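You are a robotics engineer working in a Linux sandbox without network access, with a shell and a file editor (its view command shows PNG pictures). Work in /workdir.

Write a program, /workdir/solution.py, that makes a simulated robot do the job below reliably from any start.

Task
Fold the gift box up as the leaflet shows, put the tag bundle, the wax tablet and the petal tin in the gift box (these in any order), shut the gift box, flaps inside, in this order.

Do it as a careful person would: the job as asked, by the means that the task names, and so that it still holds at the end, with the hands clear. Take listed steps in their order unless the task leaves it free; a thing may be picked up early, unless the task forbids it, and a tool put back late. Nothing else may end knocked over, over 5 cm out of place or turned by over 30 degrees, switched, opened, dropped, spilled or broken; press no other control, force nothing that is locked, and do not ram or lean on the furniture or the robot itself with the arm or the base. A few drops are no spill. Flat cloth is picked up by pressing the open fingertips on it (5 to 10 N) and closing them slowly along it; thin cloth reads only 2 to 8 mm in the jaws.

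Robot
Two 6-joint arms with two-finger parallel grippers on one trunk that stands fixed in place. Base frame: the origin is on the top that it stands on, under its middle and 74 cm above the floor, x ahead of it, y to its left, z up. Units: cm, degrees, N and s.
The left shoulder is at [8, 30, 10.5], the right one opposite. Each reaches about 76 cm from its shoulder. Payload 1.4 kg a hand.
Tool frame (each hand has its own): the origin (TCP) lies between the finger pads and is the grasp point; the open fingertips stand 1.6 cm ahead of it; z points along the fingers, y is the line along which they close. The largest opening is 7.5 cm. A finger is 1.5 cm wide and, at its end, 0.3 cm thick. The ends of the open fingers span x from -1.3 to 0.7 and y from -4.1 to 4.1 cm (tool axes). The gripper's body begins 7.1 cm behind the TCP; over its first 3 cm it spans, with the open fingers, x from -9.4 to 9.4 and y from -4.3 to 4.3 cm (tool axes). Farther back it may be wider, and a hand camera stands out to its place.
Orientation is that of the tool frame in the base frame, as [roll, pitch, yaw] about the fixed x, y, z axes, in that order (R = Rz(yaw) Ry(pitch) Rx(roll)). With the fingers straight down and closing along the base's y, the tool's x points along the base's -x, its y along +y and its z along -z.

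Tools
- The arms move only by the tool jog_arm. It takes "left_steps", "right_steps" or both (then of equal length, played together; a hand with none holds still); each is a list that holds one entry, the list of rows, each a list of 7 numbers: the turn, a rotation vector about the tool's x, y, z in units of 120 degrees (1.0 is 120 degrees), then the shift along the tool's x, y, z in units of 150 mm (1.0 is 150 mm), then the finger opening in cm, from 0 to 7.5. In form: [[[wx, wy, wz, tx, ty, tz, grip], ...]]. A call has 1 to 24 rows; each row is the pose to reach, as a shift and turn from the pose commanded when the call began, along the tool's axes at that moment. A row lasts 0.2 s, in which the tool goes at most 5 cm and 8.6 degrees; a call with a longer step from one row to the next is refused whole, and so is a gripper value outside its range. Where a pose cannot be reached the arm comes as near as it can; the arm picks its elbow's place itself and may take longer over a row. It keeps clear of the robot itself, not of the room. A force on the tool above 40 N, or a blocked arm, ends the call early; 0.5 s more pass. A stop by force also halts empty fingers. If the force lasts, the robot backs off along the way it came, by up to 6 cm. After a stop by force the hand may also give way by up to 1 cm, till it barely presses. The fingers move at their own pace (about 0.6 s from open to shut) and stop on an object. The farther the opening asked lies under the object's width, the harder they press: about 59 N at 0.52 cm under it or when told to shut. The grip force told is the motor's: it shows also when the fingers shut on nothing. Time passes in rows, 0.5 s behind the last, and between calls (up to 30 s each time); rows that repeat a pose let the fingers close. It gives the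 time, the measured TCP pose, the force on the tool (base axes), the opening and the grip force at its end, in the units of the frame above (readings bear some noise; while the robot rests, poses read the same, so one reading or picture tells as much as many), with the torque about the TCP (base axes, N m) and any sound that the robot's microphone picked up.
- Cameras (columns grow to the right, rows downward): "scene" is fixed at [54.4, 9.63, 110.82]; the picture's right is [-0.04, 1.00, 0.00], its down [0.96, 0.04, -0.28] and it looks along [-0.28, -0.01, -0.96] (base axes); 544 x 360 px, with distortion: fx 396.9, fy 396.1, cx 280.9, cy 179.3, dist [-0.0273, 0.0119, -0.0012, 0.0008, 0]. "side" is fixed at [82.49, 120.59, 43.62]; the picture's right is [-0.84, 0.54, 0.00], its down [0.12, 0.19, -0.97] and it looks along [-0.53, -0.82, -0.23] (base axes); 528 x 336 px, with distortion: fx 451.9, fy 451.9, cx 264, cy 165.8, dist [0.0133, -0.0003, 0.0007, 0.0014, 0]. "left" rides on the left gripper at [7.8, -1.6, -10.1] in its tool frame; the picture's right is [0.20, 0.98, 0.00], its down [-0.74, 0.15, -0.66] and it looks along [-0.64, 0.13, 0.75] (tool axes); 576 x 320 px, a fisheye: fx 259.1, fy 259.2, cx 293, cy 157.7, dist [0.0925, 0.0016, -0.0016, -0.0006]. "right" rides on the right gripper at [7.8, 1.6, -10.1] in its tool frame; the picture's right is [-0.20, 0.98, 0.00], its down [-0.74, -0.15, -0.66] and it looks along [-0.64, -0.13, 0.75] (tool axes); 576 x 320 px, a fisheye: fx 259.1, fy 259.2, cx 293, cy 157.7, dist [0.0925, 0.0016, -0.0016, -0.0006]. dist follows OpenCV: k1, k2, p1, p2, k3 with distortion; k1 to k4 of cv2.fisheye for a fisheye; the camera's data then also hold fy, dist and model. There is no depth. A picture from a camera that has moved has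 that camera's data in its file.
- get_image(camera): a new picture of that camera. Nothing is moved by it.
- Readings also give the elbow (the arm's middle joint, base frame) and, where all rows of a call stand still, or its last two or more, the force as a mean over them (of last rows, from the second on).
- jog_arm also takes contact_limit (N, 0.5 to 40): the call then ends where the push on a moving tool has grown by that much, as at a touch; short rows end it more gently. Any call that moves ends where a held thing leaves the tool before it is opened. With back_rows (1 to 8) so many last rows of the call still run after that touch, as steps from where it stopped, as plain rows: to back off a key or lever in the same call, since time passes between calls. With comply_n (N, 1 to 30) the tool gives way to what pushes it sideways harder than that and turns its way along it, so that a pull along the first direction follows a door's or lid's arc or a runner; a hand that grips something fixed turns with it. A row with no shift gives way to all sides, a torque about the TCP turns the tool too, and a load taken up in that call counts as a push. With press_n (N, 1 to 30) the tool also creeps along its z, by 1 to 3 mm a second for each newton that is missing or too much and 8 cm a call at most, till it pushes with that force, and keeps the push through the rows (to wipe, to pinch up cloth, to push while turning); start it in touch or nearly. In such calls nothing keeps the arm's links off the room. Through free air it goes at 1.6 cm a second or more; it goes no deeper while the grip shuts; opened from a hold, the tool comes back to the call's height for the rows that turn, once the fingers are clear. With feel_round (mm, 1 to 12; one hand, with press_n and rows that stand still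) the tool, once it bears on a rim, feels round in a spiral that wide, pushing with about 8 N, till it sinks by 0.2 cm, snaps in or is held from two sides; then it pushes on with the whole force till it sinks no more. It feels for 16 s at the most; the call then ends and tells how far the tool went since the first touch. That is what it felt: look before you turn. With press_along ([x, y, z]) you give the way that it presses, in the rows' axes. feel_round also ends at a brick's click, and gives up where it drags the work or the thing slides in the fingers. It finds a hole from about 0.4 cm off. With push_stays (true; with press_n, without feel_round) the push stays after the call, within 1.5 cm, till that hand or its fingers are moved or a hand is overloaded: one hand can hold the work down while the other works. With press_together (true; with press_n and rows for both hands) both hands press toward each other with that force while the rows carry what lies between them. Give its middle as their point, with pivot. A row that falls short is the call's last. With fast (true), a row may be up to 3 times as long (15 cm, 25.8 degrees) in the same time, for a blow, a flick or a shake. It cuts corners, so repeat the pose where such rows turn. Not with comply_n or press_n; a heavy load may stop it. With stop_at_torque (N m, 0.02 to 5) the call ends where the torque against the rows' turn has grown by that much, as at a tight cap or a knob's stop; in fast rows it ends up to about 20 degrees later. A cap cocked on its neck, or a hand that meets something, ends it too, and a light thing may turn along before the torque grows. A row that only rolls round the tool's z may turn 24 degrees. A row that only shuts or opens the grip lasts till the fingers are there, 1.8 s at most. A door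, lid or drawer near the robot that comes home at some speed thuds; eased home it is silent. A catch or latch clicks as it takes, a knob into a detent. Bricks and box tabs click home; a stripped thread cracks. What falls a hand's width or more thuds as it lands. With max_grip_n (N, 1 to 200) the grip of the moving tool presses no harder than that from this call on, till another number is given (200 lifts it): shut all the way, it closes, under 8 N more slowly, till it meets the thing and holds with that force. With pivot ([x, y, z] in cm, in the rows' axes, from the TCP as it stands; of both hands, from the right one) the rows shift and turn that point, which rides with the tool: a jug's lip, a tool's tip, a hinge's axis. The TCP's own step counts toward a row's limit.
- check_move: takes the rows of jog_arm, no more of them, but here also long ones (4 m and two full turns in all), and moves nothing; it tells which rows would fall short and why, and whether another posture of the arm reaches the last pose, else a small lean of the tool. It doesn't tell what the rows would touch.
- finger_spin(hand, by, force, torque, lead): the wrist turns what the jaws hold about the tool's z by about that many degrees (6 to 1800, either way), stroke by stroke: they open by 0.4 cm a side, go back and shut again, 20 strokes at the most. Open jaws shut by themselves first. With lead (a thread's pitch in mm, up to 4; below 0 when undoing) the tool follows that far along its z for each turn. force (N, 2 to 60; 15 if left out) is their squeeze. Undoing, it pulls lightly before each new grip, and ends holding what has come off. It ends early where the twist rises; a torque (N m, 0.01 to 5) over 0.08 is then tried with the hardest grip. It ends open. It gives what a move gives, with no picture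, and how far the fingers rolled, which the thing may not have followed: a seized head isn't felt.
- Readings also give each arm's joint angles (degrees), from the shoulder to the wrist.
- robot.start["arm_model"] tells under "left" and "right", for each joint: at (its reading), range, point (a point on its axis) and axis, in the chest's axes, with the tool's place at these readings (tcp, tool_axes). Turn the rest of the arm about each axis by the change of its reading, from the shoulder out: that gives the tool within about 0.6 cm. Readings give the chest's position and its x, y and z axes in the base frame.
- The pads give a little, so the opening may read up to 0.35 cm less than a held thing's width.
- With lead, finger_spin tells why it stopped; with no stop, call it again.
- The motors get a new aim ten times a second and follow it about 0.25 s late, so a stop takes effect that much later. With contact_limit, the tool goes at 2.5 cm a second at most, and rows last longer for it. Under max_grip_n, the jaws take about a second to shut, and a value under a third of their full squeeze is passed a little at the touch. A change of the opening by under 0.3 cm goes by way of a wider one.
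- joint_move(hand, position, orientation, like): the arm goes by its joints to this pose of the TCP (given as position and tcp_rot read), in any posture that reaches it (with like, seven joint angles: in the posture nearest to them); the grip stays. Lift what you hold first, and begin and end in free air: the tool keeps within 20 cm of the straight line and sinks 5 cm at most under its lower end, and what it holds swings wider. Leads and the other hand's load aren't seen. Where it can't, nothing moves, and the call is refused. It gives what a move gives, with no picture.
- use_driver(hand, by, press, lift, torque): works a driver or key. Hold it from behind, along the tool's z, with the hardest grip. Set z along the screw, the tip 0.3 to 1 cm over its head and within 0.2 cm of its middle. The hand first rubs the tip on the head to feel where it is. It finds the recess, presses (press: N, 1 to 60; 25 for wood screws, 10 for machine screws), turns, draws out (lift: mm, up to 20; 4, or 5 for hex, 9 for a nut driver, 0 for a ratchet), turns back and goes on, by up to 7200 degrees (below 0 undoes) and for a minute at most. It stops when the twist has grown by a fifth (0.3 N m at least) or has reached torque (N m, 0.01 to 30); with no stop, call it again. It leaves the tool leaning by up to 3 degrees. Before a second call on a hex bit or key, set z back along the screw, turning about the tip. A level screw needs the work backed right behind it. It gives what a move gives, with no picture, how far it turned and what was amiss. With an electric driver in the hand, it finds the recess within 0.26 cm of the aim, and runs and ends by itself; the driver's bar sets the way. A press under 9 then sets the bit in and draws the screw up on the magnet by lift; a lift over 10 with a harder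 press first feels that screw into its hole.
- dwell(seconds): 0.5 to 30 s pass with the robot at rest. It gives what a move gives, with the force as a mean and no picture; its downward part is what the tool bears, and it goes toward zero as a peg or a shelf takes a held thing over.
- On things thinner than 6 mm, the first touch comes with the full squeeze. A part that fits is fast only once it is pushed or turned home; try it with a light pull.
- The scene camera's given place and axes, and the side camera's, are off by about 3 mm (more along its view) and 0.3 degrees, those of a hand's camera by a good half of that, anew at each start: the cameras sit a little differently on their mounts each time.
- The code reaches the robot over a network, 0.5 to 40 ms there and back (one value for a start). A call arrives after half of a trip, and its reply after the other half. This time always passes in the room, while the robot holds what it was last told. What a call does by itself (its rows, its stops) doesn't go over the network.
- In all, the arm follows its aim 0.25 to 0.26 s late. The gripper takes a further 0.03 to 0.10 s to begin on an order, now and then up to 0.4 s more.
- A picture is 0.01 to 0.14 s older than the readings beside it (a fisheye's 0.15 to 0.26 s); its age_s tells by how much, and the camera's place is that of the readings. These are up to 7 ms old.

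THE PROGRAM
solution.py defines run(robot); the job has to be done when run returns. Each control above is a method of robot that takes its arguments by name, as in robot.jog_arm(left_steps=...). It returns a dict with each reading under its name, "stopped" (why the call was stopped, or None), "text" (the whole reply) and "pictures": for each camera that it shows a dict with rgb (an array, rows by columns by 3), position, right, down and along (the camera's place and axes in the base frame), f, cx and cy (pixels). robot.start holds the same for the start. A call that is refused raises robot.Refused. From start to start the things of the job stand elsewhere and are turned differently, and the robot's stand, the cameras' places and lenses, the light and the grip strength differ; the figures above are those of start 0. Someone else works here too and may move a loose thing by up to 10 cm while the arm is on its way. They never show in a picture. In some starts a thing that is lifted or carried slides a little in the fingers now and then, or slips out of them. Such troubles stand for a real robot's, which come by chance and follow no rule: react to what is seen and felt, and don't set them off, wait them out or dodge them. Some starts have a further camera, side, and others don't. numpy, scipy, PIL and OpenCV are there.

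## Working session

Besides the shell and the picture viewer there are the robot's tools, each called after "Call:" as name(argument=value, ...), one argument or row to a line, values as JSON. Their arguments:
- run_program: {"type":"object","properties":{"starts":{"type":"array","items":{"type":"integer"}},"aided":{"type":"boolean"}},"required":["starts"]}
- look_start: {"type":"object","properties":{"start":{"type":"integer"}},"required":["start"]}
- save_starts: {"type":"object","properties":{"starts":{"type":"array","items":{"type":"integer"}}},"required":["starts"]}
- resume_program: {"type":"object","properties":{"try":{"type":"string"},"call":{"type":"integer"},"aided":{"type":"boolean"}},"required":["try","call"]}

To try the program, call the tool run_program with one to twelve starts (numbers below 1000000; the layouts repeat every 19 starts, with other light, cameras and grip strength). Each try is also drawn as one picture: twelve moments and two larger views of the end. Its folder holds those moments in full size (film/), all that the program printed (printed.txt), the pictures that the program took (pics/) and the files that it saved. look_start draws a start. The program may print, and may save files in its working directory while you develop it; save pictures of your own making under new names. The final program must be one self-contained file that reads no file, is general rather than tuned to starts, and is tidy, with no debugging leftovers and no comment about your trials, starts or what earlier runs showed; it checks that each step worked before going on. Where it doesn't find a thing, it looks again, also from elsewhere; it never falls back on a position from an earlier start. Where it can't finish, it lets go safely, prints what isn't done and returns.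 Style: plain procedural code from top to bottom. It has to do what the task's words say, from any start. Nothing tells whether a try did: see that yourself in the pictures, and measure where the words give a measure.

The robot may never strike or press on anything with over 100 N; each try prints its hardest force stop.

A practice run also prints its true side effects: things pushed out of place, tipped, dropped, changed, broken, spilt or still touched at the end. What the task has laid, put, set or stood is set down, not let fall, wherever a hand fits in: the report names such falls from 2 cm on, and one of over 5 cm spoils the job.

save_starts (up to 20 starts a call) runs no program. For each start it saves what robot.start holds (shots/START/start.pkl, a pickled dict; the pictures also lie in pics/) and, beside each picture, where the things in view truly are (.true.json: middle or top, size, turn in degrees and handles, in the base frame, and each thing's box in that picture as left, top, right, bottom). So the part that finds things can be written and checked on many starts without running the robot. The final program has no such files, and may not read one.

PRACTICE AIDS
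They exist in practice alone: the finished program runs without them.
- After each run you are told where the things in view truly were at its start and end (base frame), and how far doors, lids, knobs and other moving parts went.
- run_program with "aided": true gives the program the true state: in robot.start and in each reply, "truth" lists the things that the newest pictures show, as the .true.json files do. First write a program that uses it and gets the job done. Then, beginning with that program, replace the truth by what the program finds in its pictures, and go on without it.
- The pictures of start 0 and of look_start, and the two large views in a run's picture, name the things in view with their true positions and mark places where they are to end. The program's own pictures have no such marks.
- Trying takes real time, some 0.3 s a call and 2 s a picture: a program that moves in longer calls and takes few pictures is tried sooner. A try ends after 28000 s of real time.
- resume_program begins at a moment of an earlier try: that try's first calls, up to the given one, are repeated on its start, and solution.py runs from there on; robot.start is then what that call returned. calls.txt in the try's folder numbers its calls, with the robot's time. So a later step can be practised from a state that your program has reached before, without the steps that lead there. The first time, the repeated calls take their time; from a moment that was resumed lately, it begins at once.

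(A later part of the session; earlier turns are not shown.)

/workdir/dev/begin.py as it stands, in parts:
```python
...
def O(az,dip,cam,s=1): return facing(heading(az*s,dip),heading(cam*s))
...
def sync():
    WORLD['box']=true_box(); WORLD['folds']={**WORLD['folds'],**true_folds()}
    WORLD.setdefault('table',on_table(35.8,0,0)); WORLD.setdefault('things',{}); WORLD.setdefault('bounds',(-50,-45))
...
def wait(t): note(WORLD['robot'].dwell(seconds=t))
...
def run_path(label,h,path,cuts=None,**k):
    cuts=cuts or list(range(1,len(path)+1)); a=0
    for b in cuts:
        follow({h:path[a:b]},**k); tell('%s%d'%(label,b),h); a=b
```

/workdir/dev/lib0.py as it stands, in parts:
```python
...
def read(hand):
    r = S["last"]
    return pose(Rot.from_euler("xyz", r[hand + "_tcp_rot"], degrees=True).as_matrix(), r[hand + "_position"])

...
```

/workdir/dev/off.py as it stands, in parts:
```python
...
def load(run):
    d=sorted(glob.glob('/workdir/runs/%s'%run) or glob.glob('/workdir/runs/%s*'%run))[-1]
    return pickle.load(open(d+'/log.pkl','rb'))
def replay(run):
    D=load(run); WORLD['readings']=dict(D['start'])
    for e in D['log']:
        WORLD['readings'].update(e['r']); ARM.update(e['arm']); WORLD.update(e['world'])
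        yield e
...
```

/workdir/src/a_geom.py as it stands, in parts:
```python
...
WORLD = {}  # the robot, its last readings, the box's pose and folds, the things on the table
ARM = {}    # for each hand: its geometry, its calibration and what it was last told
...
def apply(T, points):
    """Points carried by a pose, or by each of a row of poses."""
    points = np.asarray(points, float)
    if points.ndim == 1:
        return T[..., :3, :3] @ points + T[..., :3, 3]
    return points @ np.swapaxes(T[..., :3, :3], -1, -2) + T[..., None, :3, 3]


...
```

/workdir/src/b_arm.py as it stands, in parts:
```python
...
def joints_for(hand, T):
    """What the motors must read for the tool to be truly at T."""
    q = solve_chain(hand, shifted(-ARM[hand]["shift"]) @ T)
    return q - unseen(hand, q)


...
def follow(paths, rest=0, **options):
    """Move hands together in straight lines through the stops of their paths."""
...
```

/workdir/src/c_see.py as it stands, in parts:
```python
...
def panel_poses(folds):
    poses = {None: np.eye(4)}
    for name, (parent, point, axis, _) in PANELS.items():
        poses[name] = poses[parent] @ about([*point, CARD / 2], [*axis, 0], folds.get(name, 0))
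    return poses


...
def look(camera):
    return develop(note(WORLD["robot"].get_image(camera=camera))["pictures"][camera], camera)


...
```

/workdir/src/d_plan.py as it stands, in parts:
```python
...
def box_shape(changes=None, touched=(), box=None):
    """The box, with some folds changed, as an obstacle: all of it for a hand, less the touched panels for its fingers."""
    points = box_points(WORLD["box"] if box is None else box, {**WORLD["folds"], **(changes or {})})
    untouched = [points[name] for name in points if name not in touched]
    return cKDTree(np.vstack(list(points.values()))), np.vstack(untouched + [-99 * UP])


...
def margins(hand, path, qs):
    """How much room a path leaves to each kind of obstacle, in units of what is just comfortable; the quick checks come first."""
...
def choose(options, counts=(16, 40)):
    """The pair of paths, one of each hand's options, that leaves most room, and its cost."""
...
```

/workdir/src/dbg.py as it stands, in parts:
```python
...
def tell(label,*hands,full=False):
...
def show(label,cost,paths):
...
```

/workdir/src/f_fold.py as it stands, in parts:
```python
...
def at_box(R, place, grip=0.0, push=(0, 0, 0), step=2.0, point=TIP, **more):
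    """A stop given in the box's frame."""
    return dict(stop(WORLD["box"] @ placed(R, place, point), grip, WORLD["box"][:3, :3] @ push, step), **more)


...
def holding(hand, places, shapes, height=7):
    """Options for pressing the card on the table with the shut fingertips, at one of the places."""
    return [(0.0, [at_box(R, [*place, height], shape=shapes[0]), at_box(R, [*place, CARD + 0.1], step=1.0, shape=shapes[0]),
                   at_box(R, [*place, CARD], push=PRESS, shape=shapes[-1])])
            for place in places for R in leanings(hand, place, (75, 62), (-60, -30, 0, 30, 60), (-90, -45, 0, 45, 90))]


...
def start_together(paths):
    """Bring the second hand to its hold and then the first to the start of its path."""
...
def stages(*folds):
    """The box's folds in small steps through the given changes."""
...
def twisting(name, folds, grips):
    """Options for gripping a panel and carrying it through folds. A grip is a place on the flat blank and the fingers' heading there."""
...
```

```bash
cd /workdir && cat src/dbg.py dev/begin.py dev/mk.sh dev/dry.py dev/e10.py dev/e11.py dev/e12.py
```

```text
import pickle, time, os
np.set_printoptions(precision=2, suppress=True, linewidth=170)
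LOG=[]
def note(reply):
    WORLD["readings"].update(reply)
    LOG.append({"n":len(LOG)+1+WORLD.get("n0",0),"r":reply,"arm":{h:dict(ARM[h]) for h in ARM},"world":{k:(dict(v) if isinstance(v,dict) else v) for k,v in WORLD.items() if k not in("robot","readings")}})
    extra=[l for l in reply["text"].split("\n") if not l.startswith(("time","left_","right_","chest","left joints","right joints","stops so far","taken","every row"))]
    if extra: print("   [%d]"%LOG[-1]["n"],extra)
    return reply
SHORT = {"right front ear": "FE+", "left front ear": "FE-", "right back ear": "BE+", "left back ear": "BE-", "right side": "S+", "left side": "S-", "front wall": "FW", "wall top": "WT", "inner wall": "IW", "back wall": "BW", "lid": "LID", "lid flap": "FLAP", "right lid wing": "W+", "left lid wing": "W-"}
PIV={'back wall':(-6.25,0),'front wall':(6.25,0),'left side':(0,-9.15),'right side':(0,9.15)}
def true_box(truth=None):
    t={x['name']:x for x in (truth or WORLD["readings"].get("truth",[]))}; a=[];b=[]
    for n,p in PIV.items():
        if 'gift box '+n in t: a.append(complex(*p)); b.append(complex(*t['gift box '+n]['pivot'][:2]))
    if len(a)<2:
        if 'gift box' in t: return on_table(*t['gift box']['centre'][:2],t['gift box']['yaw']-90)
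        return WORLD["box"]
    a=np.array(a);b=np.array(b); r=np.sum((b-b.mean())*np.conj(a-a.mean())); r/=abs(r); c=b.mean()-r*a.mean()
    return on_table(c.real,c.imag,np.degrees(np.angle(r)))
TOLD={}
def tell(label,*hands,full=False):
    t={x["name"]:x for x in WORLD["readings"].get("truth",[])}
    B=true_box(); D=inverse(WORLD["box"])@B
    out="[%d] %s:"%(len(LOG)+WORLD.get("n0",0),label)
    if max(abs(D[0,3]),abs(D[1,3]),abs(yaw_of(D))/6)>0.12: out+=" box(%.1f %.1f %.1f)"%(D[0,3],D[1,3],yaw_of(D))
    if "gift box" in t and t["gift box"]["tilt"]: out+=" tilt%g"%t["gift box"]["tilt"]
    for n,s in SHORT.items():
        if "gift box "+n in t:
            a=t["gift box "+n]["now"]
            if abs(a-(0 if full else TOLD.get(s,0)))>0.9: out+=" %s=%.0f"%(s,a); TOLD[s]=a
    for h in hands:
        f=lambda v:"(%s)"%" ".join("%.1f"%x for x in v)
        p=apply(inverse(B)@where(h),TIP)
        out+=" | %s tip%s d%s F%s"%(h[0],f(p),f(p-apply(inverse(B)@aimed(h),TIP)),"(%.0f %.0f %.0f)"%tuple(B[:3,:3].T@WORLD["readings"][h+"_wrist_force"]))
        if 0.05<WORLD["readings"][h+"_width"]<7.3: out+=" w%.2f"%WORLD["readings"][h+"_width"]
    print(out)
def save_state(name):
    pickle.dump({"arm":ARM,"world":{k:v for k,v in WORLD.items() if k not in("robot","readings")},"n":len(LOG)+WORLD.get("n0",0)},open("state_%s.pkl"%name,"wb"))
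    print("STATE",name,"at call",len(LOG)+WORLD.get("n0",0))
def load_state(robot,blob):
    import base64
    d=pickle.loads(base64.b64decode(blob))
    ARM.update(d["arm"]); WORLD.update(d["world"]); WORLD.update(robot=robot,readings=dict(robot.start),n0=d["n"])
def dump(robot):
    pickle.dump({"log":LOG,"start":robot.start},open("log.pkl","wb"))
def chk(label,hand,Ts,grip,other=None,ogrip=0):
    q=joints_for(hand,np.reshape(Ts,(-1,4,4))); o=OTHER[hand]
    oq=ARM[o]['aim'] if other is None else joints_for(o,other)
    b=arm_balls(hand,q,grip)
    print("%s: room %.0f self %.1f other %.1f/%.1f table %.1f"%(label,room(hand,q).min(),self_gap(hand,q,grip),gap(b,arm_balls(o,oq,ogrip)),gap(arm_balls(hand,q,grip,False),arm_balls(o,oq,ogrip,False)),(b[:,4:HAND,2]-b[:,4:HAND,3]).min()),q[room(hand,q).argmin()].round(0))
TRUE_NAME={"right front ear":("front ear",1),"left front ear":("front ear",-1),"right back ear":("back ear",1),"left back ear":("back ear",-1),"right side":("side",1),"left side":("side",-1),"front wall":"front","wall top":"top","inner wall":"inner","back wall":"back","lid":"lid","lid flap":"flap","right lid wing":("wing",1),"left lid wing":("wing",-1)}
def true_folds():
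    return {TRUE_NAME[x["name"][9:]]:x["now"] for x in WORLD["readings"].get("truth",[]) if x["name"][9:] in TRUE_NAME}
def show(label,cost,paths):
    out="PLAN %s %.2f"%(label,cost); bw=[]
    for h,path in (paths or {}).items():
        qs=joints_for(h,np.array([p["pose"] for p in path])); bw.append(both_ways(h,qs,max(p["grip"] for p in path)))
        T=inverse(WORLD["box"])@path[min(1,len(path)-1)]["pose"]; z=T[:3,2]
        out+=" | %s az%.0f dip%.0f cam%.0f"%(h[0],np.degrees(np.arctan2(z[1],z[0])),np.degrees(np.arcsin(np.clip(-z[2],-1,1))),yaw_of(T))+"".join(" %s %.1f"%m for m in margins(h,path,qs) if m[1]<1.5)
    if len(bw)==2: out+=" | gap %.1f"%arms_gap(*bw)
    print(out); return paths
def begin(robot):
    WORLD.update(robot=robot, readings=dict(robot.start), slip={"scene": np.zeros(6), "side": np.zeros(6)}, folds={})
    for hand in HANDS:
        set_up_arm(hand, robot.start)
    scene = develop(robot.start["pictures"]["scene"], "scene")
    place, match = search_blank(scene)
    WORLD["box"] = on_table(*place)
    tell("blank %.2f" % match)
    pictures = [scene]
    for hand in HANDS:
        s = SIDE[hand]
        for az, dip, cam, at in ((-90, 90, 130, (6, 10, 9)), (-90, 55, 170, (2, 10, 8)), (-90, 90, 170, (-1, 2, 9)), (-90, 85, 90, (0, 3, 10)), (-150, 60, 60, (4, 4, 8)), (-90, 70, 20, (6, 6, 8))):
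            T = WORLD["box"] @ placed(facing(heading(az * s, dip), heading(cam * s)), np.array(at) * [1, s, 1], TIP)
            q = joints_for(hand, T)
            if room(hand, q) < 5 or self_gap(hand, q, WIDE) < 1.5: print("skip"); continue
            swing(hand, [q], WIDE, rest=2)
            pictures.append(look(hand))
        swing(hand, [ARM[hand]["home"]], WIDE)
    t=time.time()
    x, sd, good = fit_calibration(pictures)
    print("cal %.1fs"%(time.time()-t), good, x[:9], x[15:24])
    tell("cal")

def run(robot):
    try: main(robot)
    finally: dump(robot)


def O(az,dip,cam,s=1): return facing(heading(az*s,dip),heading(cam*s))
def S(R,at,grip=0,pt=TIP,push=(0,0,0),step=0.7,s=1):
    m=np.array([1,s,1]); B=WORLD['box']
    return stop(B@placed(R,m*at,m*pt),grip,B[:3,:3]@(m*push),step)
def go(h,p): swing(h,[joints_for(h,p['pose'])],p['grip'])
def sync():
    WORLD['box']=true_box(); WORLD['folds']={**WORLD['folds'],**true_folds()}
    WORLD.setdefault('table',on_table(35.8,0,0)); WORLD.setdefault('things',{}); WORLD.setdefault('bounds',(-50,-45))
def ck(label,h,path,other=None): chk(label,h,[p['pose'] for p in path],max(p['grip'] for p in path),other and other['pose'],other['grip'] if other else ARM[OTHER[h]]['grip'])
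def wait(t): note(WORLD['robot'].dwell(seconds=t))
def home(h): swing(h,[ARM[h]['home']],ARM[h]['grip'])
def run_path(label,h,path,cuts=None,**k):
    cuts=cuts or list(range(1,len(path)+1)); a=0
    for b in cuts:
        follow({h:path[a:b]},**k); tell('%s%d'%(label,b),h); a=b
#!/bin/bash
# mk.sh experiment [run call]  -> solution.py (dev build); run+call embed the program state for resume_program
cd /workdir
cat src/[a-m]_*.py src/dbg.py dev/begin.py dev/$1.py > solution.py
if [ -n "$2" ]; then python3 - $2 $3 >> solution.py <<'PY'
import pickle,sys,glob,base64
L=pickle.load(open(sorted(glob.glob('runs/%s'%sys.argv[1]) or glob.glob('runs/%s*'%sys.argv[1]))[-1]+'/log.pkl','rb'))['log']
e=[e for e in L if e['n']==int(sys.argv[2])][0]
print("BLOB='%s'"%base64.b64encode(pickle.dumps({k:e[k] for k in ('arm','world','n')})).decode())
PY
else echo "BLOB=None" >> solution.py; fi
python3 -m py_compile solution.py
# dry run of solution.py against an ideal kinematic robot: prints only the checks
import sys,pickle,glob,numpy as np
from scipy.spatial.transform import Rotation
G={}
exec(compile(open('/workdir/solution.py').read(),'solution.py','exec'),G)
D=pickle.load(open(sorted(glob.glob('/workdir/runs/%s*'%sys.argv[1]))[-1]+'/log.pkl','rb'))
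start=dict(D['start']); pics={}
for e in D['log']:
    if e['n']<=int(sys.argv[2]): start.update(e['r']); pics.update(e['r'].get('pictures',{}))
pics={**pickle.load(open('/workdir/shots/0/start.pkl','rb'))['pictures'],**pics}
class R:
    Refused=KeyError
    def jog_arm(s,**k):
        r={'text':'time','stopped':None}
        for h in G['HANDS']:
            T=G['chain'](h,G['ARM'][h]['aim'])[0]
            r[h+'_position']=T[:3,3]; r[h+'_tcp_rot']=Rotation.from_matrix(T[:3,:3]).as_euler('xyz',degrees=True); r[h+'_width']=G['ARM'][h]['grip']
        return r
    dwell=jog_arm
    def get_image(s,camera): return {'text':'time','pictures':pics}
r=R(); r.start=start
G['tell']=lambda *a,**k:None
def fol(paths,**k):
    for h,p in paths.items(): G['ARM'][h].update(aim=G['joints_for'](h,p[-1]['pose']),grip=p[-1]['grip'])
    G['WORLD']['readings'].update(r.jog_arm()); return True
G['follow']=fol
n=[0]; s0=G['sync']
def sy():
    if not n[0]: s0()
    n[0]=1
G['sync']=sy
G['main'](r)
def drag(h,R,at,goal):
    for k in range(2):
        sync(); D=inverse(WORLD['box'])@goal
        if np.abs(D[:2,3]).max()<.4 and abs(yaw_of(D))<2: break
        if k==0:
            go(h,S(R,[*at,7],7.5)); follow({h:[S(R,[*at,.3],7.5,step=1),S(R,[*at,.3],7.5,push=(0,0,-8))]})
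        follow({h:[stop(goal@inverse(WORLD['box'])@aimed(h),7.5,(4,0,-10),.6)]},rest=1); tell('drag',h); WORLD['box']=goal
    follow({h:[stop(where(h),7.5),stop(shifted([0,0,7])@where(h),7.5)]}); sync(); print(WORLD['box'][:2,3],yaw_of(WORLD['box']))
def side(s):
    h=NEAR[s]; o=OTHER[h]
    Rh=O(60,70,215,s)
    hold=[S(Rh,[-1,-4,8],s=s),S(Rh,[-1,-4,.4],s=s,step=1),S(Rh,[-1,-4,.3],s=s,push=(0,0,-24))]
    ck('hold',o,hold); go(o,hold[0]); follow({o:hold[1:]}); tell('hold',o)
    R=O(-90,45,180,s)
    A=lambda v,z,f=0,fz=0,step=.5: S(R,[4.3,v,z],0,TIP,(0,-f,-fz),step,s)
    arc=lambda a,r=3.2:(9.15+r*np.cos(np.radians(a)),0.15+r*np.sin(np.radians(a)))
    path=[A(15,6),A(15,-3,step=1.5),A(12.3,-3),A(*arc(0)),A(*arc(30),1),A(*arc(60),2),A(*arc(90),3),A(*arc(115),3,2),A(*arc(135),3,4),A(*arc(140),5,7)]
    ck('side',h,path); go(h,path[0]); run_path('s',h,path,[3,4,5,6,7,8,9,10])
    look('side'); wait(30); tell('30',h)
    follow({h:[A(*arc(110)),A(*arc(80)),A(11.5,3.3),A(11.5,7,step=2)]}); tell('off',full=True)
    for e,R in ((1,O(-75,75,180,s)),(-1,O(-60,70,150,s))):
        E=lambda a,r=3.4,z=2.3: S(R,[e*(5.9+r*np.cos(np.radians(a))+.5*np.sin(np.radians(a))),9.5-r*np.sin(np.radians(a))+.5*np.cos(np.radians(a)),z],s=s)
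        path=[E(-25,z=6.5),E(-25),E(0),E(30),E(60),E(90),E(115),E(135),E(90),E(50),E(50,z=7)]
        ck('ear',h,path); go(h,path[0]); run_path('e',h,path,[4,6,7,8,11])
        tell('off',full=True)
    follow({o:hold[1::-1]}); home(h); home(o)
    look('side'); look('scene')
def main(robot):
    load_state(robot,BLOB); sync()
    drag('left',O(-50,80,130),[-7,0],on_table(33.3,0,0)); home('left'); look('scene')
    side(1); sync(); side(-1); tell('end',full=True)
def ear(kind,s):
    h=NEAR[s]; o=OTHER[h]; name=(kind,s); e=1 if kind=='front ear' else -1
    t=time.time()
    grips=[(abs(b)/100,(e*(5.9+r),11.2*s),-90*s+b) for r in (2.6,3.2) for b in (-30,-15,0,15,30)]
    opts=[(c+(140-a)/30,p) for a in (140,125) for c,p in twisting(name,a,grips)]
    paths=show(name,*choose({h:opts,o:holding(o,[(u,-5*s) for u in (-3,0,1.5)],[box_shape(touched=['floor'])])}))
    print(time.time()-t)
    start_together(paths); p=paths[h]
    follow({h:p[1:2]},rest=1); tell('at',h); follow({h:p[2:3]},rest=2); tell('grip %.2f'%WORLD['readings'][h+'_width'],h)
    follow({h:p[3:6]}); tell('mid',h); follow({h:p[6:9]},rest=2); tell('end',h); wait(10)
    follow({h:p[9:12]}); follow({h:p[12:13]},rest=1); follow({h:p[13:]}); let_go(o,paths[o]); tell('off',full=True); sync()
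def main(robot):
    load_state(robot,BLOB); sync()
    for s in (1,-1):
        for kind in ('front ear','back ear'): ear(kind,s)
    for h in HANDS: reach(h,resting(h)[0][1][0])
    look('scene'); look('side')
def main(robot):
    load_state(robot,BLOB); sync()
    s=1; h=NEAR[s]; o=OTHER[h]
    grips=[(abs(b)/200,(13.6,6.8*s),(-90+b)*s) for b in (30,15,0,-15,-30,-45)]
    F=stages({'front':0},{'front':90},{'top':30,'inner':30},{'top':11,'inner':11,'front':50})
    hold=holding(o,[(u,-4*s) for u in (-3,-9)],[box_shape(touched=['floor','back','lid'])])
    paths=show('front',*choose({h:twisting('inner',F,grips),o:hold}))
    start_together(paths); p=paths[h]
    follow({h:p[1:2]},rest=1); tell('at',h); follow({h:p[2:3]},rest=2); tell('grip',h)
    run_path('f',h,p[3:],[2,3,4,5,8,len(p)-5,len(p)-4,len(p)-3]); tell('off',full=True); sync()
    if WORLD['folds']['front']<20: WORLD['folds'].update(front=48,top=11,inner=11)
    F=stages({},{'front':90,'top':15,'inner':15},{'top':90,'inner':90})
    shapes=[box_shape(f,['inner','top']) for f in F]
    opts=[]
    for lean in (0,12,24,36):
      for back in (0,8):
        path=[]
        for f,shape in zip(F,shapes):
            a=f['front']+f['top']+f['inner']
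            R=turn([0,-1,0],np.interp(a,[100,250],[back,27]))@O(-90,90-lean,90,s)
            path.append(at_box(R,apply(panel_poses(f)['inner'],[14,1*s,-.25]),step=.6,shape=shape,push=np.interp(a,[90,180,270],[0,3,6])*panel_poses(f)['inner'][:3,2]))
        sh=lambda p,d: dict(p,pose=shifted(WORLD['box'][:3,:3]@d)@p['pose'],push=np.zeros(3))
        opts.append((lean/100+back/20,[sh(path[0],[2.5,0,3]),sh(path[0],[2.5,0,0]),sh(path[0],[1,0,0])]+path[1:]+[sh(path[-1],[-2,0,0]),sh(path[-1],[-2,0,7])]))
    pp=show('roll',*choose({h:opts,o:[(0,paths[o][-1:])]})); p=pp[h]
    reach(h,p[0]); run_path('r',h,p[1:-2],[2,4,5,6,7,8,9,10,11,len(p)-3]); look('left'); look('side')
    follow({h:[dict(p[-3],push=p[-3]['push']*2)]},rest=2); tell('hard',h,full=True)
    follow({h:p[-2:]}); let_go(o,paths[o]); tell('off',full=True)
    for h in HANDS: reach(h,resting(h)[0][1][0])
    look('scene'); look('side')
```

View /workdir/start0/pics/000_scene.png

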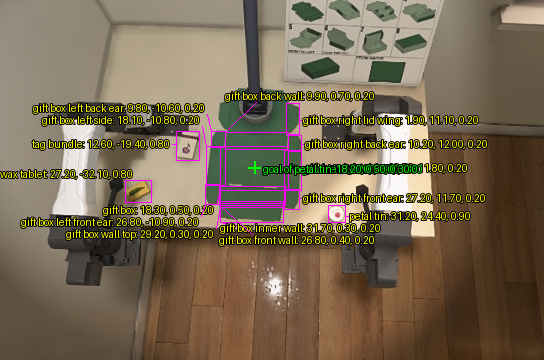

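```bash
cd /workdir && ls runs/018_start0 runs/018_start0/* | head -60; cat dev/off.py dev/lay.py dev/mont.py; python3 -c "
import json
for t in json.load(open('shots/0/pics/000_scene.true.json')) if True else []: print(t)
" 2>/dev/null | cut -c1-400 | head -30; ls shots/0 shots/0/*
```

```text
runs/018_start0/calls.txt
runs/018_start0/film.png
runs/018_start0/log.pkl
runs/018_start0/printed.txt
runs/018_start0/solution.py

runs/018_start0:
calls.txt
film
film.png
log.pkl
pics
printed.txt
solution.py

runs/018_start0/film:
00_75s.png
01_86s.png
02_104s.png
03_144s.png
04_162s.png
05_195s.png
06_247s.png
07_288s.png
08_324s.png
09_367s.png
10_434s.png
11_451s.png

runs/018_start0/pics:
134_scene.json
134_scene.png
198_scene.json
198_scene.png
199_side.json
199_side.png
# offline helpers: exec the sources, load runs
import glob,pickle,json,os,sys
for f in ['a_geom','b_arm','c_see']+[os.path.basename(x)[:-3] for x in sorted(glob.glob('/workdir/src/[d-m]_*.py'))]+['dbg']:
    exec(compile(open('/workdir/src/%s.py'%f).read(),f,'exec'))
def load(run):
    d=sorted(glob.glob('/workdir/runs/%s'%run) or glob.glob('/workdir/runs/%s*'%run))[-1]
    return pickle.load(open(d+'/log.pkl','rb'))
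def replay(run):
    D=load(run); WORLD['readings']=dict(D['start'])
    for e in D['log']:
        WORLD['readings'].update(e['r']); ARM.update(e['arm']); WORLD.update(e['world'])
        yield e
def tile(ims,cols,f='/workdir/v/a.png'):
    h=max(i.shape[0] for i in ims);w=max(i.shape[1] for i in ims)
    W=np.zeros((h*((len(ims)+cols-1)//cols),w*cols,3),np.uint8)
    for k,i in enumerate(ims): W[h*(k//cols):,w*(k%cols):][:i.shape[0],:i.shape[1]]=i
    cv2.imwrite(f,W[...,::-1])
exec(open('/workdir/dev/off.py').read())
def layout(s):
    th={}
    for f in glob.glob('/workdir/shots/%d/pics/*.true.json'%s):
        for t in json.load(open(f))['things']: th[t['name']]=t
    return true_box(list(th.values())),th
def setup(s):
    st=pickle.load(open('/workdir/shots/%d/start.pkl'%s,'rb'))
    WORLD.update(readings=dict(st), slip={"scene": np.zeros(6), "side": np.zeros(6)}, folds={})
    for h in HANDS: set_up_arm(h,st)
    WORLD['box']=layout(s)[0]
    return st
import sys,glob,os
from PIL import Image, ImageDraw
# usage: mont.py run_prefix pattern cols scale [first last]
run=sorted(glob.glob('/workdir/runs/%s*'%sys.argv[1]))[-1]
pats=sys.argv[2].split(','); cols=int(sys.argv[3]); sc=float(sys.argv[4])
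fs=sorted(set(f for p in pats for f in glob.glob(run+'/pics/*%s*.png'%p)))
if len(sys.argv)>5: fs=[f for f in fs if int(sys.argv[5])<=int(os.path.basename(f)[:3])<=int(sys.argv[6])]
ims=[Image.open(f).convert('RGB') for f in fs]
w=int(max(i.width for i in ims)*sc);h=int(max(i.height for i in ims)*sc)
W=Image.new('RGB',(w*cols,h*((len(ims)+cols-1)//cols)))
for k,(f,i) in enumerate(zip(fs,ims)):
    i=i.resize((int(i.width*sc),int(i.height*sc)),Image.LANCZOS); ImageDraw.Draw(i).text((3,3),os.path.basename(f)[:-4],fill=(255,255,0))
    W.paste(i,(w*(k%cols),h*(k//cols)))
W.save('/workdir/v/a.png'); print(len(fs),W.size)
time_s
things
shots/0/start.pkl

shots/0:
pics
start.pkl

shots/0/pics:
000_left.json
000_left.png
000_left.true.json
000_right.json
000_right.png
000_right.true.json
000_scene.json
000_scene.png
000_scene.true.json
000_side.json
000_side.png
000_side.true.json
```

```bash
cd /workdir && python3 dev/mont.py 018 198_scene,199_side 2 1.4; python3 -c "
import json
for t in json.load(open('shots/0/pics/000_scene.true.json'))['things']: print(t)
" | cut -c1-420 | head -30
```

```text
2 (1522, 503)
{'name': 'gift box', 'centre': [18.3, 0.5, 0.2], 'size': [18.3, 12.5, 0.3], 'yaw': 89.0, 'tilt': 0, 'foot_top_z': [0.0, 0.3], 'box': [220, 146, 288, 190]}
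{'name': 'tag bundle', 'centre': [12.6, -19.4, 0.8], 'size': [4.8, 8.0, 1.6], 'yaw': -97.0, 'tilt': 0, 'foot_top_z': [0.0, 1.6], 'box': [176, 131, 199, 160]}
{'name': 'gift box inside', 'top': [18.2, 0.5, 0.3], 'size': [15.6, 8.8], 'yaw': 89.0}
{'name': 'wax tablet', 'centre': [27.2, -32.1, 0.8], 'size': [3.8, 6.2, 1.6], 'yaw': 33.0, 'tilt': 0, 'foot_top_z': [0.0, 1.6], 'box': [125, 180, 151, 202]}
{'name': 'petal tin', 'centre': [31.2, 24.4, 0.9], 'size': [4.6, 4.6, 1.7], 'yaw': -63.0, 'tilt': 0, 'foot_top_z': [0.0, 1.7], 'box': [328, 205, 345, 222]}
{'name': 'gift box right front ear', 'centre': [27.2, 11.7, 0.2], 'handles': [[29.2, 11.2, 0.2]], 'moves': 'turns', 'axis': [-0.02, -1.0, 0.0], 'pivot': [24.5, 11.8, 0.2], 'now': -0.0, 'shut_open': [90.0, 0.0], 'box': [284, 189, 299, 209]}
{'name': 'gift box left front ear', 'centre': [26.8, -10.9, 0.2], 'handles': [[28.9, -10.1, 0.2]], 'moves': 'turns', 'axis': [-0.02, -1.0, 0.0], 'pivot': [24.0, -11.0, 0.2], 'now': -0.0, 'shut_open': [90.0, 0.0], 'box': [205, 184, 220, 204]}
{'name': 'gift box right side', 'centre': [18.5, 11.8, 0.2], 'moves': 'turns', 'axis': [1.0, -0.02, 0.0], 'pivot': [18.5, 9.7, 0.2], 'now': 0.0, 'shut_open': [90.0, 0.0], 'box': [284, 150, 301, 190]}
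{'name': 'gift box left side', 'centre': [18.1, -10.8, 0.2], 'moves': 'turns', 'axis': [-1.0, 0.02, 0.0], 'pivot': [18.2, -8.6, 0.2], 'now': 0.0, 'shut_open': [90.0, 0.0], 'box': [206, 146, 225, 185]}
{'name': 'gift box inner wall', 'centre': [31.7, 0.3, 0.2], 'handles': [[33.0, 0.3, 0.2]], 'moves': 'turns', 'axis': [-0.02, -1.0, 0.0], 'pivot': [29.6, 0.3, 0.2], 'now': 0.0, 'shut_open': [90.0, 0.0], 'box': [220, 203, 283, 222]}
{'name': 'gift box wall top', 'centre': [29.2, 0.3, 0.2], 'moves': 'turns', 'axis': [-0.02, -1.0, 0.0], 'pivot': [28.9, 0.3, 0.2], 'now': -0.0, 'shut_open': [90.0, 0.0], 'box': [220, 201, 283, 207]}
{'name': 'gift box front wall', 'centre': [26.8, 0.4, 0.2], 'moves': 'turns', 'axis': [-0.02, -1.0, 0.0], 'pivot': [24.6, 0.4, 0.2], 'now': -0.0, 'shut_open': [90.0, 0.0], 'box': [219, 186, 285, 205]}
{'name': 'gift box right back ear', 'centre': [10.2, 12.0, 0.2], 'handles': [[8.4, 11.6, 0.2]], 'moves': 'turns', 'axis': [0.02, 1.0, 0.0], 'pivot': [12.6, 12.0, 0.2], 'now': 0.0, 'shut_open': [90.0, 0.0], 'box': [288, 135, 301, 151]}
{'name': 'gift box left back ear', 'centre': [9.8, -10.6, 0.2], 'handles': [[8.0, -9.7, 0.2]], 'moves': 'turns', 'axis': [0.02, 1.0, 0.0], 'pivot': [12.2, -10.7, 0.2], 'now': 0.0, 'shut_open': [90.0, 0.0], 'box': [211, 131, 225, 147]}
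{'name': 'gift box back wall', 'centre': [9.9, 0.7, 0.2], 'moves': 'turns', 'axis': [0.02, 1.0, 0.0], 'pivot': [12.1, 0.6, 0.2], 'now': -0.0, 'shut_open': [90.0, 0.0], 'box': [225, 132, 288, 149]}
{'name': 'gift box right lid wing', 'centre': [1.9, 11.1, 0.2], 'handles': [[1.0, 12.2, 0.2]], 'moves': 'turns', 'axis': [1.0, -0.02, 0.0], 'pivot': [2.2, 9.5, 0.2], 'now': 0.0, 'shut_open': [90.0, 0.0], 'box': [286, 103, 299, 134]}
```

View /workdir/v/a.png

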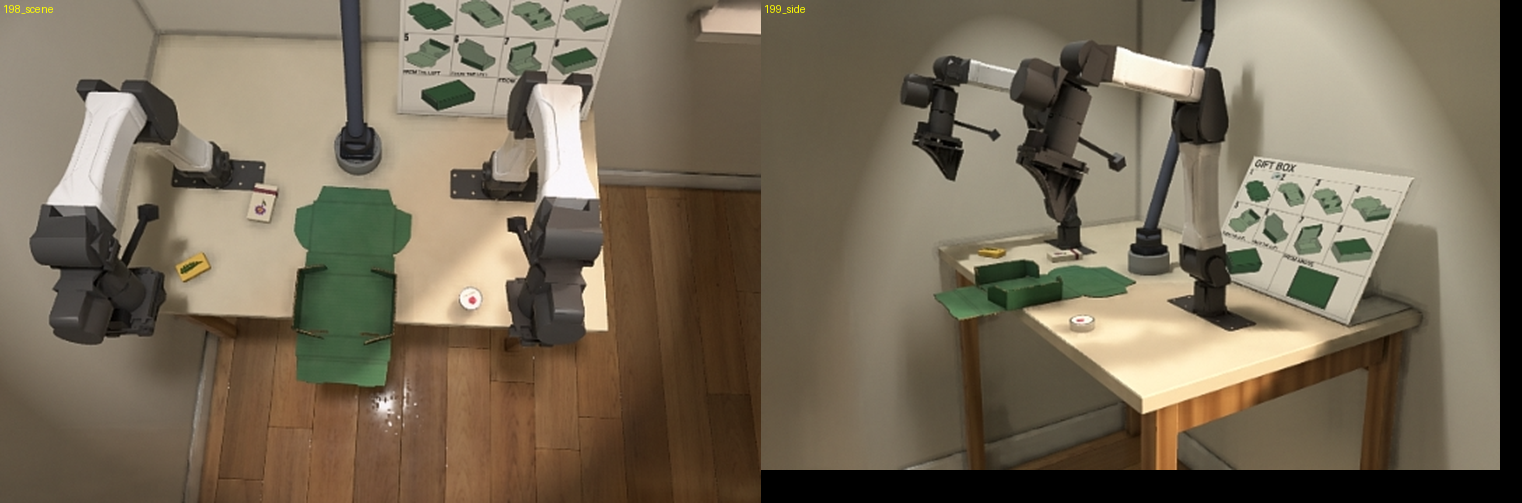

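```bash
cd /workdir && cat > /tmp/t1.py <<'E'
exec(open('/workdir/dev/off.py').read())
for e in replay('018'):
    if e['n']==162: break
print(WORLD['box'][:3,3],WORLD['folds'])
h='left'; s=1
for F0 in ([{'front':0},{'front':90}],[{'front':0},{'front':90},{'top':30,'inner':30}],[{'front':20},{'front':90},{'top':30,'inner':30}],[{'front':0},{'front':90},{'top':45,'inner':45}],[{'front':90},{'top':70,'inner':70}]):
  F=stages(*F0); print(F0)
  for b in (30,15,0,-15,-30,-45,-60,-90):
    for c,p in twisting('inner',F,[(0,(13.6,6.8*s),(-90+b)*s)]):
        qs=joints_for(h,np.array([x['pose'] for x in p]))
        m=dict(margins(h,p,qs))
        if m['joints']>-2: print(b,{k:round(v,1) for k,v in m.items() if v<1.5},qs[1].round(0),qs[-2].round(0))
print(ARM[h]['range'])
E
python3 /tmp/t1.py
```

```text
[33.52 -0.37  0.  ] {('front ear', -1): 77.8, ('side', -1): 82.1, ('front ear', 1): 70.3, ('side', 1): 82.3, ('back ear', 1): 76.4, ('back ear', -1): 76.7, ('wing', 1): 0.4, 'front': -1.3, 'top': -0.1, ('wing', -1): 0.1, 'inner': -0.0, 'back': -0.0, 'lid': 0.0}
[{'front': 0}, {'front': 90}]
0 {'joints': np.float64(-0.5), 'table': np.float64(0.9)} [  7.  67.  92. -63.   5.  89.] [  8.  31. 130. -66.   7.  -1.]
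[{'front': 0}, {'front': 90}, {'top': 30, 'inner': 30}]
0 {'joints': np.float64(-0.5), 'table': np.float64(0.9), 'fingers': np.float64(-0.5)} [  7.  67.  92. -63.   5.  89.] [ 10.  33. 146. -82.   9. -62.]
[{'front': 20}, {'front': 90}, {'top': 30, 'inner': 30}]
0 {'joints': np.float64(-0.5), 'table': np.float64(0.9), 'fingers': np.float64(-0.5)} [  7.  59.  97. -60.   5.  68.] [ 10.  33. 146. -82.   9. -62.]
[{'front': 0}, {'front': 90}, {'top': 45, 'inner': 45}]
0 {'joints': np.float64(-0.9), 'table': np.float64(0.6), 'fingers': np.float64(-1.3)} [  7.  67.  92. -63.   5.  89.] [ 10.  42. 147. -93.   9. -92.]
[{'front': 90}, {'top': 70, 'inner': 70}]
[[-148.  173.]
 [ -88.  118.]
 [   2.  175.]
 [ -88.   88.]
 [   2.  178.]
 [-118.  118.]]
```

```bash
cd /workdir && python3 - <<'E'
s=open('dev/e12.py').read()
a=s.index("    grips=["); b=s.index("    if WORLD['folds']['front']<20")
new='''    hold=holding(o,[(u,-4*s) for u in (-3,-9)],[box_shape(touched=['floor','back','lid'])])
    opts=[]
    for az in (-90,-75):
      for dip in (40,50):
        R=O(az,dip,180,s); P=np.array([0,0,-.6])
        def A(a,v=9.3,f=0,step=.6,off=None):
            T=panel_poses({'front':a})['front']
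            return at_box(R,apply(T,[9.4,v*s,-(off or np.interp(a,[0,45,90],[1.3,1.2,.6]))]),point=P,step=step,push=f*T[:3,2])
        opts.append((0,[at_box(R,[9.4,12.5*s,7],point=P),A(-10,12.5,step=2),A(-10),A(0,f=1),A(20,f=2),A(40,f=3),A(60,f=3),A(75,f=3),A(90,f=6),A(60),A(30),A(30,12.5),at_box(R,[9.4,12.5*s,8],point=P)]))
    paths=show('front',*choose({h:opts,o:hold}))
    start_together(paths); p=paths[h]
    run_path('f',h,p[1:9],[2,4,6,8]); look('side'); wait(5); follow({h:p[9:]}); tell('off',full=True); sync()
'''
open('dev/e12.py','w').write(s[:a]+new+s[b:])
E
dev/mk.sh e12 018 162 && python3 dev/dry.py 018 162
```

```text
PLAN front 0.08 | l az-75 dip50 cam-174 | r az25 dip62 cam-106 | gap 10.5
PLAN roll 2.00 | l az-73 dip65 cam86 joints 1.3 | r az25 dip62 cam-106 | gap 1.4
```

Call:
resume_program(
  try="018_start0",
  call=162,
  aided=true,
)

```text
start 0: the program ran to its end; ended at 512 s after 30 calls; force stops 0; side effects: none; picture: runs/019_start0/film.png
truly, at the start (base frame, cm): gift box middle [18.3, 0.5, 0.2], turned 89.0 degrees; tag bundle middle [12.6, -19.4, 0.8], turned -97.0 degrees; gift box inside top [18.2, 0.5, 0.3], turned 89.0 degrees; wax tablet middle [27.2, -32.1, 0.8], turned 33.0 degrees; petal tin middle [31.2, 24.4, 0.9], turned -63.0 degrees; gift box right front ear middle [27.2, 11.7, 0.2], turned to -0.0 degrees (shut 90.0, open 0.0); gift box left front ear middle [26.8, -10.9, 0.2], turned to -0.0 degrees (shut 90.0, open 0.0); gift box right side middle [18.5, 11.8, 0.2], turned to 0.0 degrees (shut 90.0, open 0.0); gift box left side middle [18.1, -10.8, 0.2], turned to 0.0 degrees (shut 90.0, open 0.0); gift box inner wall middle [31.7, 0.3, 0.2], turned to 0.0 degrees (shut 90.0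, open 0.0); gift box wall top middle [29.2, 0.3, 0.2], turned to -0.0 degrees (shut 90.0, open 0.0); gift box front wall middle [26.8, 0.4, 0.2], turned to -0.0 degrees (shut 90.0, open 0.0); gift box right back ear middle [10.2, 12.0, 0.2], turned to 0.0 degrees (shut 90.0, open 0.0); gift box left back ear middle [9.8, -10.6, 0.2], turned to 0.0 degrees (shut 90.0, open 0.0); gift box back wall middle [9.9, 0.7, 0.2], turned to -0.0 degrees (shut 90.0, open 0.0); gift box right lid wing middle [1.9, 11.1, 0.2], turned to 0.0 degrees (shut 90.0, open 0.0)
truly, at the end (base frame, cm): gift box middle [33.9, -1.0, 0.2], turned 86.0 degrees; tag bundle middle [12.6, -19.4, 0.8], turned -97.0 degrees; gift box inside top [33.7, -1.0, 0.3], turned 86.0 degrees; wax tablet middle [27.2, -32.1, 0.8], turned 33.0 degrees; petal tin middle [31.2, 24.4, 0.9], turned -63.0 degrees; gift box left side middle [33.3, -10.4, 2.3], turned to 82.0 degrees (shut 90.0, open 0.0); gift box left front ear middle [39.9, -8.2, 2.6], turned to 77.8 degrees (shut 90.0, open 0.0); gift box right side middle [34.5, 8.4, 2.3], turned to 82.3 degrees (shut 90.0, open 0.0); gift box left back ear middle [27.0, -7.7, 2.6], turned to 76.7 degrees (shut 90.0, open 0.0); gift box right front ear middle [41.2, 5.4, 2.6], turned to 70.3 degrees (shut 90.0, open 0.0); gift box right back ear middle [27.9, 6.5, 2.6], turned to 76.4 degrees (shut 90.0, open 0.0); gift box right lid wing middle [18.0, 10.3, 0.2], turned to 0.3 degrees (shut 90.0, open 0.0); gift box left lid wing middle [16.7, -10.2, 0.2], turned to 0.2 degrees (shut 90.0, open 0.0); gift box front wall middle [42.3, -1.6, 0.1], turned to -0.5 degrees (shut 90.0, open 0.0); gift box wall top middle [44.8, -1.7, 0.1], turned to -0.1 degrees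 (shut 90.0, open 0.0); gift box inner wall middle [47.2, -1.9, 0.1], turned to -0.0 degrees (shut 90.0, open 0.0)
truly, parts that move: gift box right front ear turns from 90 (shut) to 0 (open) degrees: -0 at the start, -0 to 125.2 on the way, 70.3 at the end; gift box left front ear turns from 90 (shut) to 0 (open) degrees: -0 at the start, -0 to 140 on the way, 77.8 at the end; gift box right side turns from 90 (shut) to 0 (open) degrees: 0 at the start, 0 to 84.8 on the way, 82.3 at the end; gift box left side turns from 90 (shut) to 0 (open) degrees: 0 at the start, 0 to 83 on the way, 82 at the end; gift box inner wall turns from 90 (shut) to 0 (open) degrees: 0 at the start, 0 to 0 on the way, -0 at the end; gift box wall top turns from 90 (shut) to 0 (open) degrees: -0 at the start, -0.1 to -0 on the way, -0.1 at the end; gift box front wall turns from 90 (shut) to 0 (open) degrees: -0 at the start, -1.6 to -0 on the way, -0.5 at the end; gift box right back ear turns from 90 (shut) to 0 (open) degrees: 0 at the start, -0.6 to 138.4 on the way, 76.4 at the end
PLAN front 0.08 | l az-75 dip50 cam-174 | r az25 dip62 cam-106 | gap 10.5
[166] f2: FE+=70 BE+=76 BE-=77 S+=82 S-=82 FW=-1 | l tip(9.4 8.0 -3.3) d(-0.1 0.0 0.2) F(-8 3 1)
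[167] f4: tilt4 BW=4 | l tip(9.8 8.1 -2.1) d(-0.4 0.2 -0.4) F(-2 1 -5)
[168] f6: tilt9 BW=9 | l tip(8.9 8.3 -0.0) d(-0.5 0.4 -0.7) F(7 -0 -2)
[169] f8: tilt4 BW=4 | l tip(6.0 9.0 0.0) d(-1.5 1.1 -1.6) F(10 4 -1)
[172] off: box(0.4 -0.6 -3.0) FE+=70 BE+=76 BE-=77 S+=82 S-=82
PLAN roll 2.17 | l az-73 dip65 cam86 joints 0.6 | r az28 dip62 cam-103 | gap 1.7
[174] r2: FE-=78 BW=-0 | l tip(11.7 1.0 5.9) d(-0.1 0.1 -0.6) F(11 -5 3)
[175] r4: | l tip(6.6 1.0 7.2) d(-0.5 0.1 -0.6) F(7 -5 2)
[176] r5: | l tip(4.1 1.2 6.9) d(-0.9 0.2 -0.9) F(7 -4 1)
[177] r6: | l tip(2.9 1.3 6.0) d(-1.2 0.3 -1.2) F(6 -3 1)
[178] r7: | l tip(2.1 1.6 5.0) d(-1.3 0.6 -1.5) F(7 -3 0)
[179] r8: | l tip(1.8 1.8 3.8) d(-1.2 0.8 -1.8) F(6 -4 -0)
[180] r9: | l tip(2.2 1.8 2.9) d(-0.7 0.8 -1.7) F(6 -3 0)
[181] r10: | l tip(3.1 1.8 2.3) d(-0.0 0.8 -1.3) F(6 -4 0)
[182] r11: | l tip(4.4 1.5 2.3) d(0.8 0.5 -0.5) F(3 -3 1)
[183] r13: | l tip(8.4 0.9 4.1) d(3.2 -0.0 2.4) F(-6 3 1)
[186] hard: FE+=70 FE-=78 BE+=76 BE-=77 S-=82 | l tip(10.3 1.1 5.6) d(5.2 0.1 3.9) F(-3 2 0)
[188] off: FE+=70 FE-=78 BE+=76 BE-=77 S+=82 S-=82
```

```bash
cd /workdir && python3 - <<'E'
s=open('dev/e12.py').read()
s=s.replace("for u in (-3,-9)","for u in (-3,-1)").replace("P=np.array([0,0,-.6])","P=np.array([0,0,-2.0])").replace("[1.3,1.2,.6]","[1.9,1.6,.6]")
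s=s.replace("A(0,f=1),A(20,f=2),A(40,f=3),A(60,f=3),A(75,f=3),A(90,f=6)","A(0),A(20,f=1),A(40,f=2),A(60,f=2),A(75,f=2),A(90,f=3)").replace("12.5","13.5")
s=s.replace("[0,3,6]","[0,1.5,3]").replace("for dip in (40,50)","for dip in (35,40)")
open('dev/e12.py','w').write(s)
E
dev/mk.sh e12 018 162 && python3 dev/dry.py 018 162
```

```text
PLAN front 0.15 | l az-90 dip40 cam180 | r az17 dip75 cam-163 | gap 10.5
PLAN roll 19.49 | l az-90 dip54 cam90 joints 1.2 | r az17 dip75 cam-163 | gap -3.3
```

Call:
resume_program(
  try="018_start0",
  call=162,
  aided=true,
)

```text
start 0: the program ran to its end; ended at 508 s after 31 calls; force stops 0; side effects: none; picture: runs/020_start0/film.png
truly, at the start (base frame, cm): gift box middle [18.3, 0.5, 0.2], turned 89.0 degrees; tag bundle middle [12.6, -19.4, 0.8], turned -97.0 degrees; gift box inside top [18.2, 0.5, 0.3], turned 89.0 degrees; wax tablet middle [27.2, -32.1, 0.8], turned 33.0 degrees; petal tin middle [31.2, 24.4, 0.9], turned -63.0 degrees; gift box right front ear middle [27.2, 11.7, 0.2], turned to -0.0 degrees (shut 90.0, open 0.0); gift box left front ear middle [26.8, -10.9, 0.2], turned to -0.0 degrees (shut 90.0, open 0.0); gift box right side middle [18.5, 11.8, 0.2], turned to 0.0 degrees (shut 90.0, open 0.0); gift box left side middle [18.1, -10.8, 0.2], turned to 0.0 degrees (shut 90.0, open 0.0); gift box inner wall middle [31.7, 0.3, 0.2], turned to 0.0 degrees (shut 90.0, open 0.0); gift box wall top middle [29.2, 0.3, 0.2], turned to -0.0 degrees (shut 90.0, open 0.0); gift box front wall middle [26.8, 0.4, 0.2], turned to -0.0 degrees (shut 90.0, open 0.0); gift box right back ear middle [10.2, 12.0, 0.2], turned to 0.0 degrees (shut 90.0, open 0.0); gift box left back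 ear middle [9.8, -10.6, 0.2], turned to 0.0 degrees (shut 90.0, open 0.0); gift box back wall middle [9.9, 0.7, 0.2], turned to -0.0 degrees (shut 90.0, open 0.0); gift box right lid wing middle [1.9, 11.1, 0.2], turned to 0.0 degrees (shut 90.0, open 0.0)
truly, at the end (base frame, cm): gift box middle [37.8, -12.8, 0.1], turned 73.0 degrees; tag bundle middle [12.6, -20.5, 0.8], turned -107.0 degrees; gift box inside top [37.7, -12.7, 0.3], turned 73.0 degrees; wax tablet middle [27.2, -32.1, 0.8], turned 33.0 degrees; petal tin middle [31.2, 24.4, 0.9], turned -63.0 degrees; gift box left side middle [35.1, -22.0, 2.3], turned to 76.9 degrees (shut 90.0, open 0.0); gift box left front ear middle [42.1, -21.4, 2.8], turned to 77.8 degrees (shut 90.0, open 0.0); gift box left back ear middle [29.6, -18.0, 2.9], turned to 76.7 degrees (shut 90.0, open 0.0); gift box front wall middle [45.9, -15.2, 0.0], turned to -0.2 degrees (shut 90.0, open 0.0); gift box wall top middle [48.3, -15.9, 0.0], turned to -0.1 degrees (shut 90.0, open 0.0); gift box left lid wing middle [19.0, -17.9, 0.2], turned to 0.1 degrees (shut 90.0, open 0.0); gift box back wall middle [29.8, -10.4, 0.2], turned to -0.6 degrees (shut 90.0, open 0.0); gift box inner wall middle [50.6, -16.6, 0.0], turned to -0.0 degrees (shut 90.0, open 0.0); gift box right front ear middle [46.4, -8.1, 2.5], turned to 70.3 degrees (shut 90.0, open 0.0); gift box right back ear middle [33.7, -4.1, 2.6], turned to 76.4 degrees (shut 90.0, open 0.0); gift box lid middle [22.2, -8.1, 0.2], turned to -0.1 degrees (shut 90.0, open 0.0)
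truly, parts that move: gift box right front ear turns from 90 (shut) to 0 (open) degrees: -0 at the start, -0 to 70.3 on the way, 70.3 at the end; gift box left front ear turns from 90 (shut) to 0 (open) degrees: -0 at the start, -0 to 77.8 on the way, 77.8 at the end; gift box right side turns from 90 (shut) to 0 (open) degrees: 0 at the start, 0 to 82.3 on the way, 82.3 at the end; gift box left side turns from 90 (shut) to 0 (open) degrees: 0 at the start, 0 to 82.1 on the way, 76.9 at the end; gift box inner wall turns from 90 (shut) to 0 (open) degrees: 0 at the start, 0 to 0 on the way, -0 at the end; gift box wall top turns from 90 (shut) to 0 (open) degrees: -0 at the start, -0.1 to -0 on the way, -0.1 at the end; gift box front wall turns from 90 (shut) to 0 (open) degrees: -0 at the start, -1.3 to 5.4 on the way, -0.2 at the end; gift box right back ear turns from 90 (shut) to 0 (open) degrees: 0 at the start, 0 to 76.4 on the way, 76.4 at the end
by 0.7 cm and 3.0 degrees)', 'the right forearm leant on something, up to 7 N']
[177] r6: | l tip(8.0 1.9 6.3) d(3.8 1.0 -0.9) F(14 -2 -2)
   [178] ['left hand out of reach, approached as far as the arm can: row 1 (row 1: the arm would meet the other arm; short by 0.5 cm and 3.0 degrees)', 'the right forearm leant on something, up to 6 N']
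[178] r7: | l tip(8.0 1.9 6.3) d(4.5 1.0 -0.2) F(14 -3 -3)
   [179] ['left hand out of reach, approached as far as the arm can: row 1 (row 1: the arm would meet the other arm; short by 0.6 cm and 3.0 degrees)', 'the right forearm leant on something, up to 6 N']
[179] r8: | l tip(8.0 1.9 6.3) d(4.9 1.0 0.8) F(14 -4 -3)
   [180] ['left hand out of reach, approached as far as the arm can: row 1 (row 1: the arm would meet the other arm; short by 0.7 cm and 3.0 degrees)', 'the right forearm leant on something, up to 6 N']
[180] r9: | l tip(8.0 1.9 6.3) d(5.1 1.0 1.7) F(12 -2 -4)
   [181] ['left hand out of reach, approached as far as the arm can: row 1 (row 1: the arm would meet the other arm; short by 0.9 cm and 3.0 degrees)', 'the right forearm leant on something, up to 7 N']
[181] r10: | l tip(8.0 1.9 6.3) d(4.9 1.0 2.7) F(12 -3 -3)
   [182] ['left hand out of reach, approached as far as the arm can: row 2 (row 2: the arm would meet the other arm; short by 1.9 cm and 2.0 degrees)', 'the right forearm leant on something, up to 7 N']
[182] r11: | l tip(8.3 1.8 6.5) d(4.7 0.8 3.7) F(13 -2 -2)
   [183] ['the right forearm leant on something, up to 6 N']
[183] r13: | l tip(9.7 1.1 7.2) d(4.5 0.1 5.5) F(-7 3 -4)
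[186] hard: FE+=70 FE-=78 BE+=76 BE-=77 S-=82 FW=1 | l tip(11.3 0.4 8.4) d(6.2 -0.6 6.7) F(-1 0 -3)
   [187] ['left hand out of reach, approached as far as the arm can: row 4 (row 4: the arm would meet the other arm; short by 0.8 cm and 1.0 degrees)', 'the right forearm leant on something, up to 10 N']
   [188] ['right hand out of reach, approached as far as the arm can: row 1 (row 1: the arm would meet the other arm; short by 3.6 cm and 6.0 degrees)', 'the right forearm leant on something, up to 9 N']
[188] off: FE+=70 FE-=78 BE+=76 BE-=77 S-=82 FW=1
   [189] ['left hand out of reach, approached as far as the arm can: row 22 (row 22: joint 4 at its end (1 is at the shoulder); short by 0.3 cm and 2.0 degrees)', 'the right forearm leant on something, up to 23 N']
   [190] ['left hand out of reach, approached as far as the arm can: row 1 (row 1: joint 4 at its end (1 is at the shoulder); short by 0.8 cm and 3.0 degrees)']
```

```bash
cd /workdir && head -12 runs/020_start0/printed.txt | cut -c1-250; ls runs/020_start0/pics; python3 dev/mont.py 020 side 2 1.4
```

```text
PLAN front 0.15 | l az-90 dip40 cam180 | r az17 dip75 cam-163 | gap 10.5
[166] f2: FE+=70 FE-=78 BE+=76 BE-=77 S+=82 S-=82 FW=-1 | l tip(9.0 6.5 -4.5) d(-0.2 -0.0 0.2) F(-2 1 3)
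[167] f4: FW=2 | l tip(9.3 7.0 -3.9) d(-0.7 0.4 -1.0) F(-1 1 -5)
[168] f6: tilt2 FW=5 BW=3 | l tip(8.6 7.4 -2.4) d(-0.5 0.8 -2.2) F(10 3 -6)
[169] f8: box(-0.3 0.1 1.7) tilt4 BW=4 | l tip(8.3 7.7 -1.5) d(0.6 1.5 -2.5) F(12 4 -4)
[172] off: box(0.1 -0.3 -1.5) FE+=70 FE-=78 BE+=76 BE-=77 S+=82 S-=82 FW=1
PLAN roll 19.60 | l az-79 dip53 cam84 | r az19 dip75 cam-161 | gap -3.3
[174] r2: BW=1 | l tip(11.6 1.1 5.8) d(-0.2 0.1 -0.6) F(9 -3 1)
   [175] ['the right forearm leant on something, up to 7 N']
[175] r4: | l tip(8.9 2.1 6.7) d(1.8 1.1 -1.1) F(14 -3 -1)
   [176] ['left hand out of reach, approached as far as the arm can: row 3 (row 3: the arm would meet the other arm; short by 0.5 cm and 2.0 degrees)', 'the right forearm leant on something, up to 11 N']
[176] r5: | l tip(8.0 2.0 6.3) d(3.0 1.0 -1.4) F(15 -4 -3)
202_side.json
202_side.png
210_side.json
210_side.png
225_left.json
225_left.png
226_side.json
226_side.png
234_scene.json
234_scene.png
235_side.json
235_side.png
4 (1478, 940)
```

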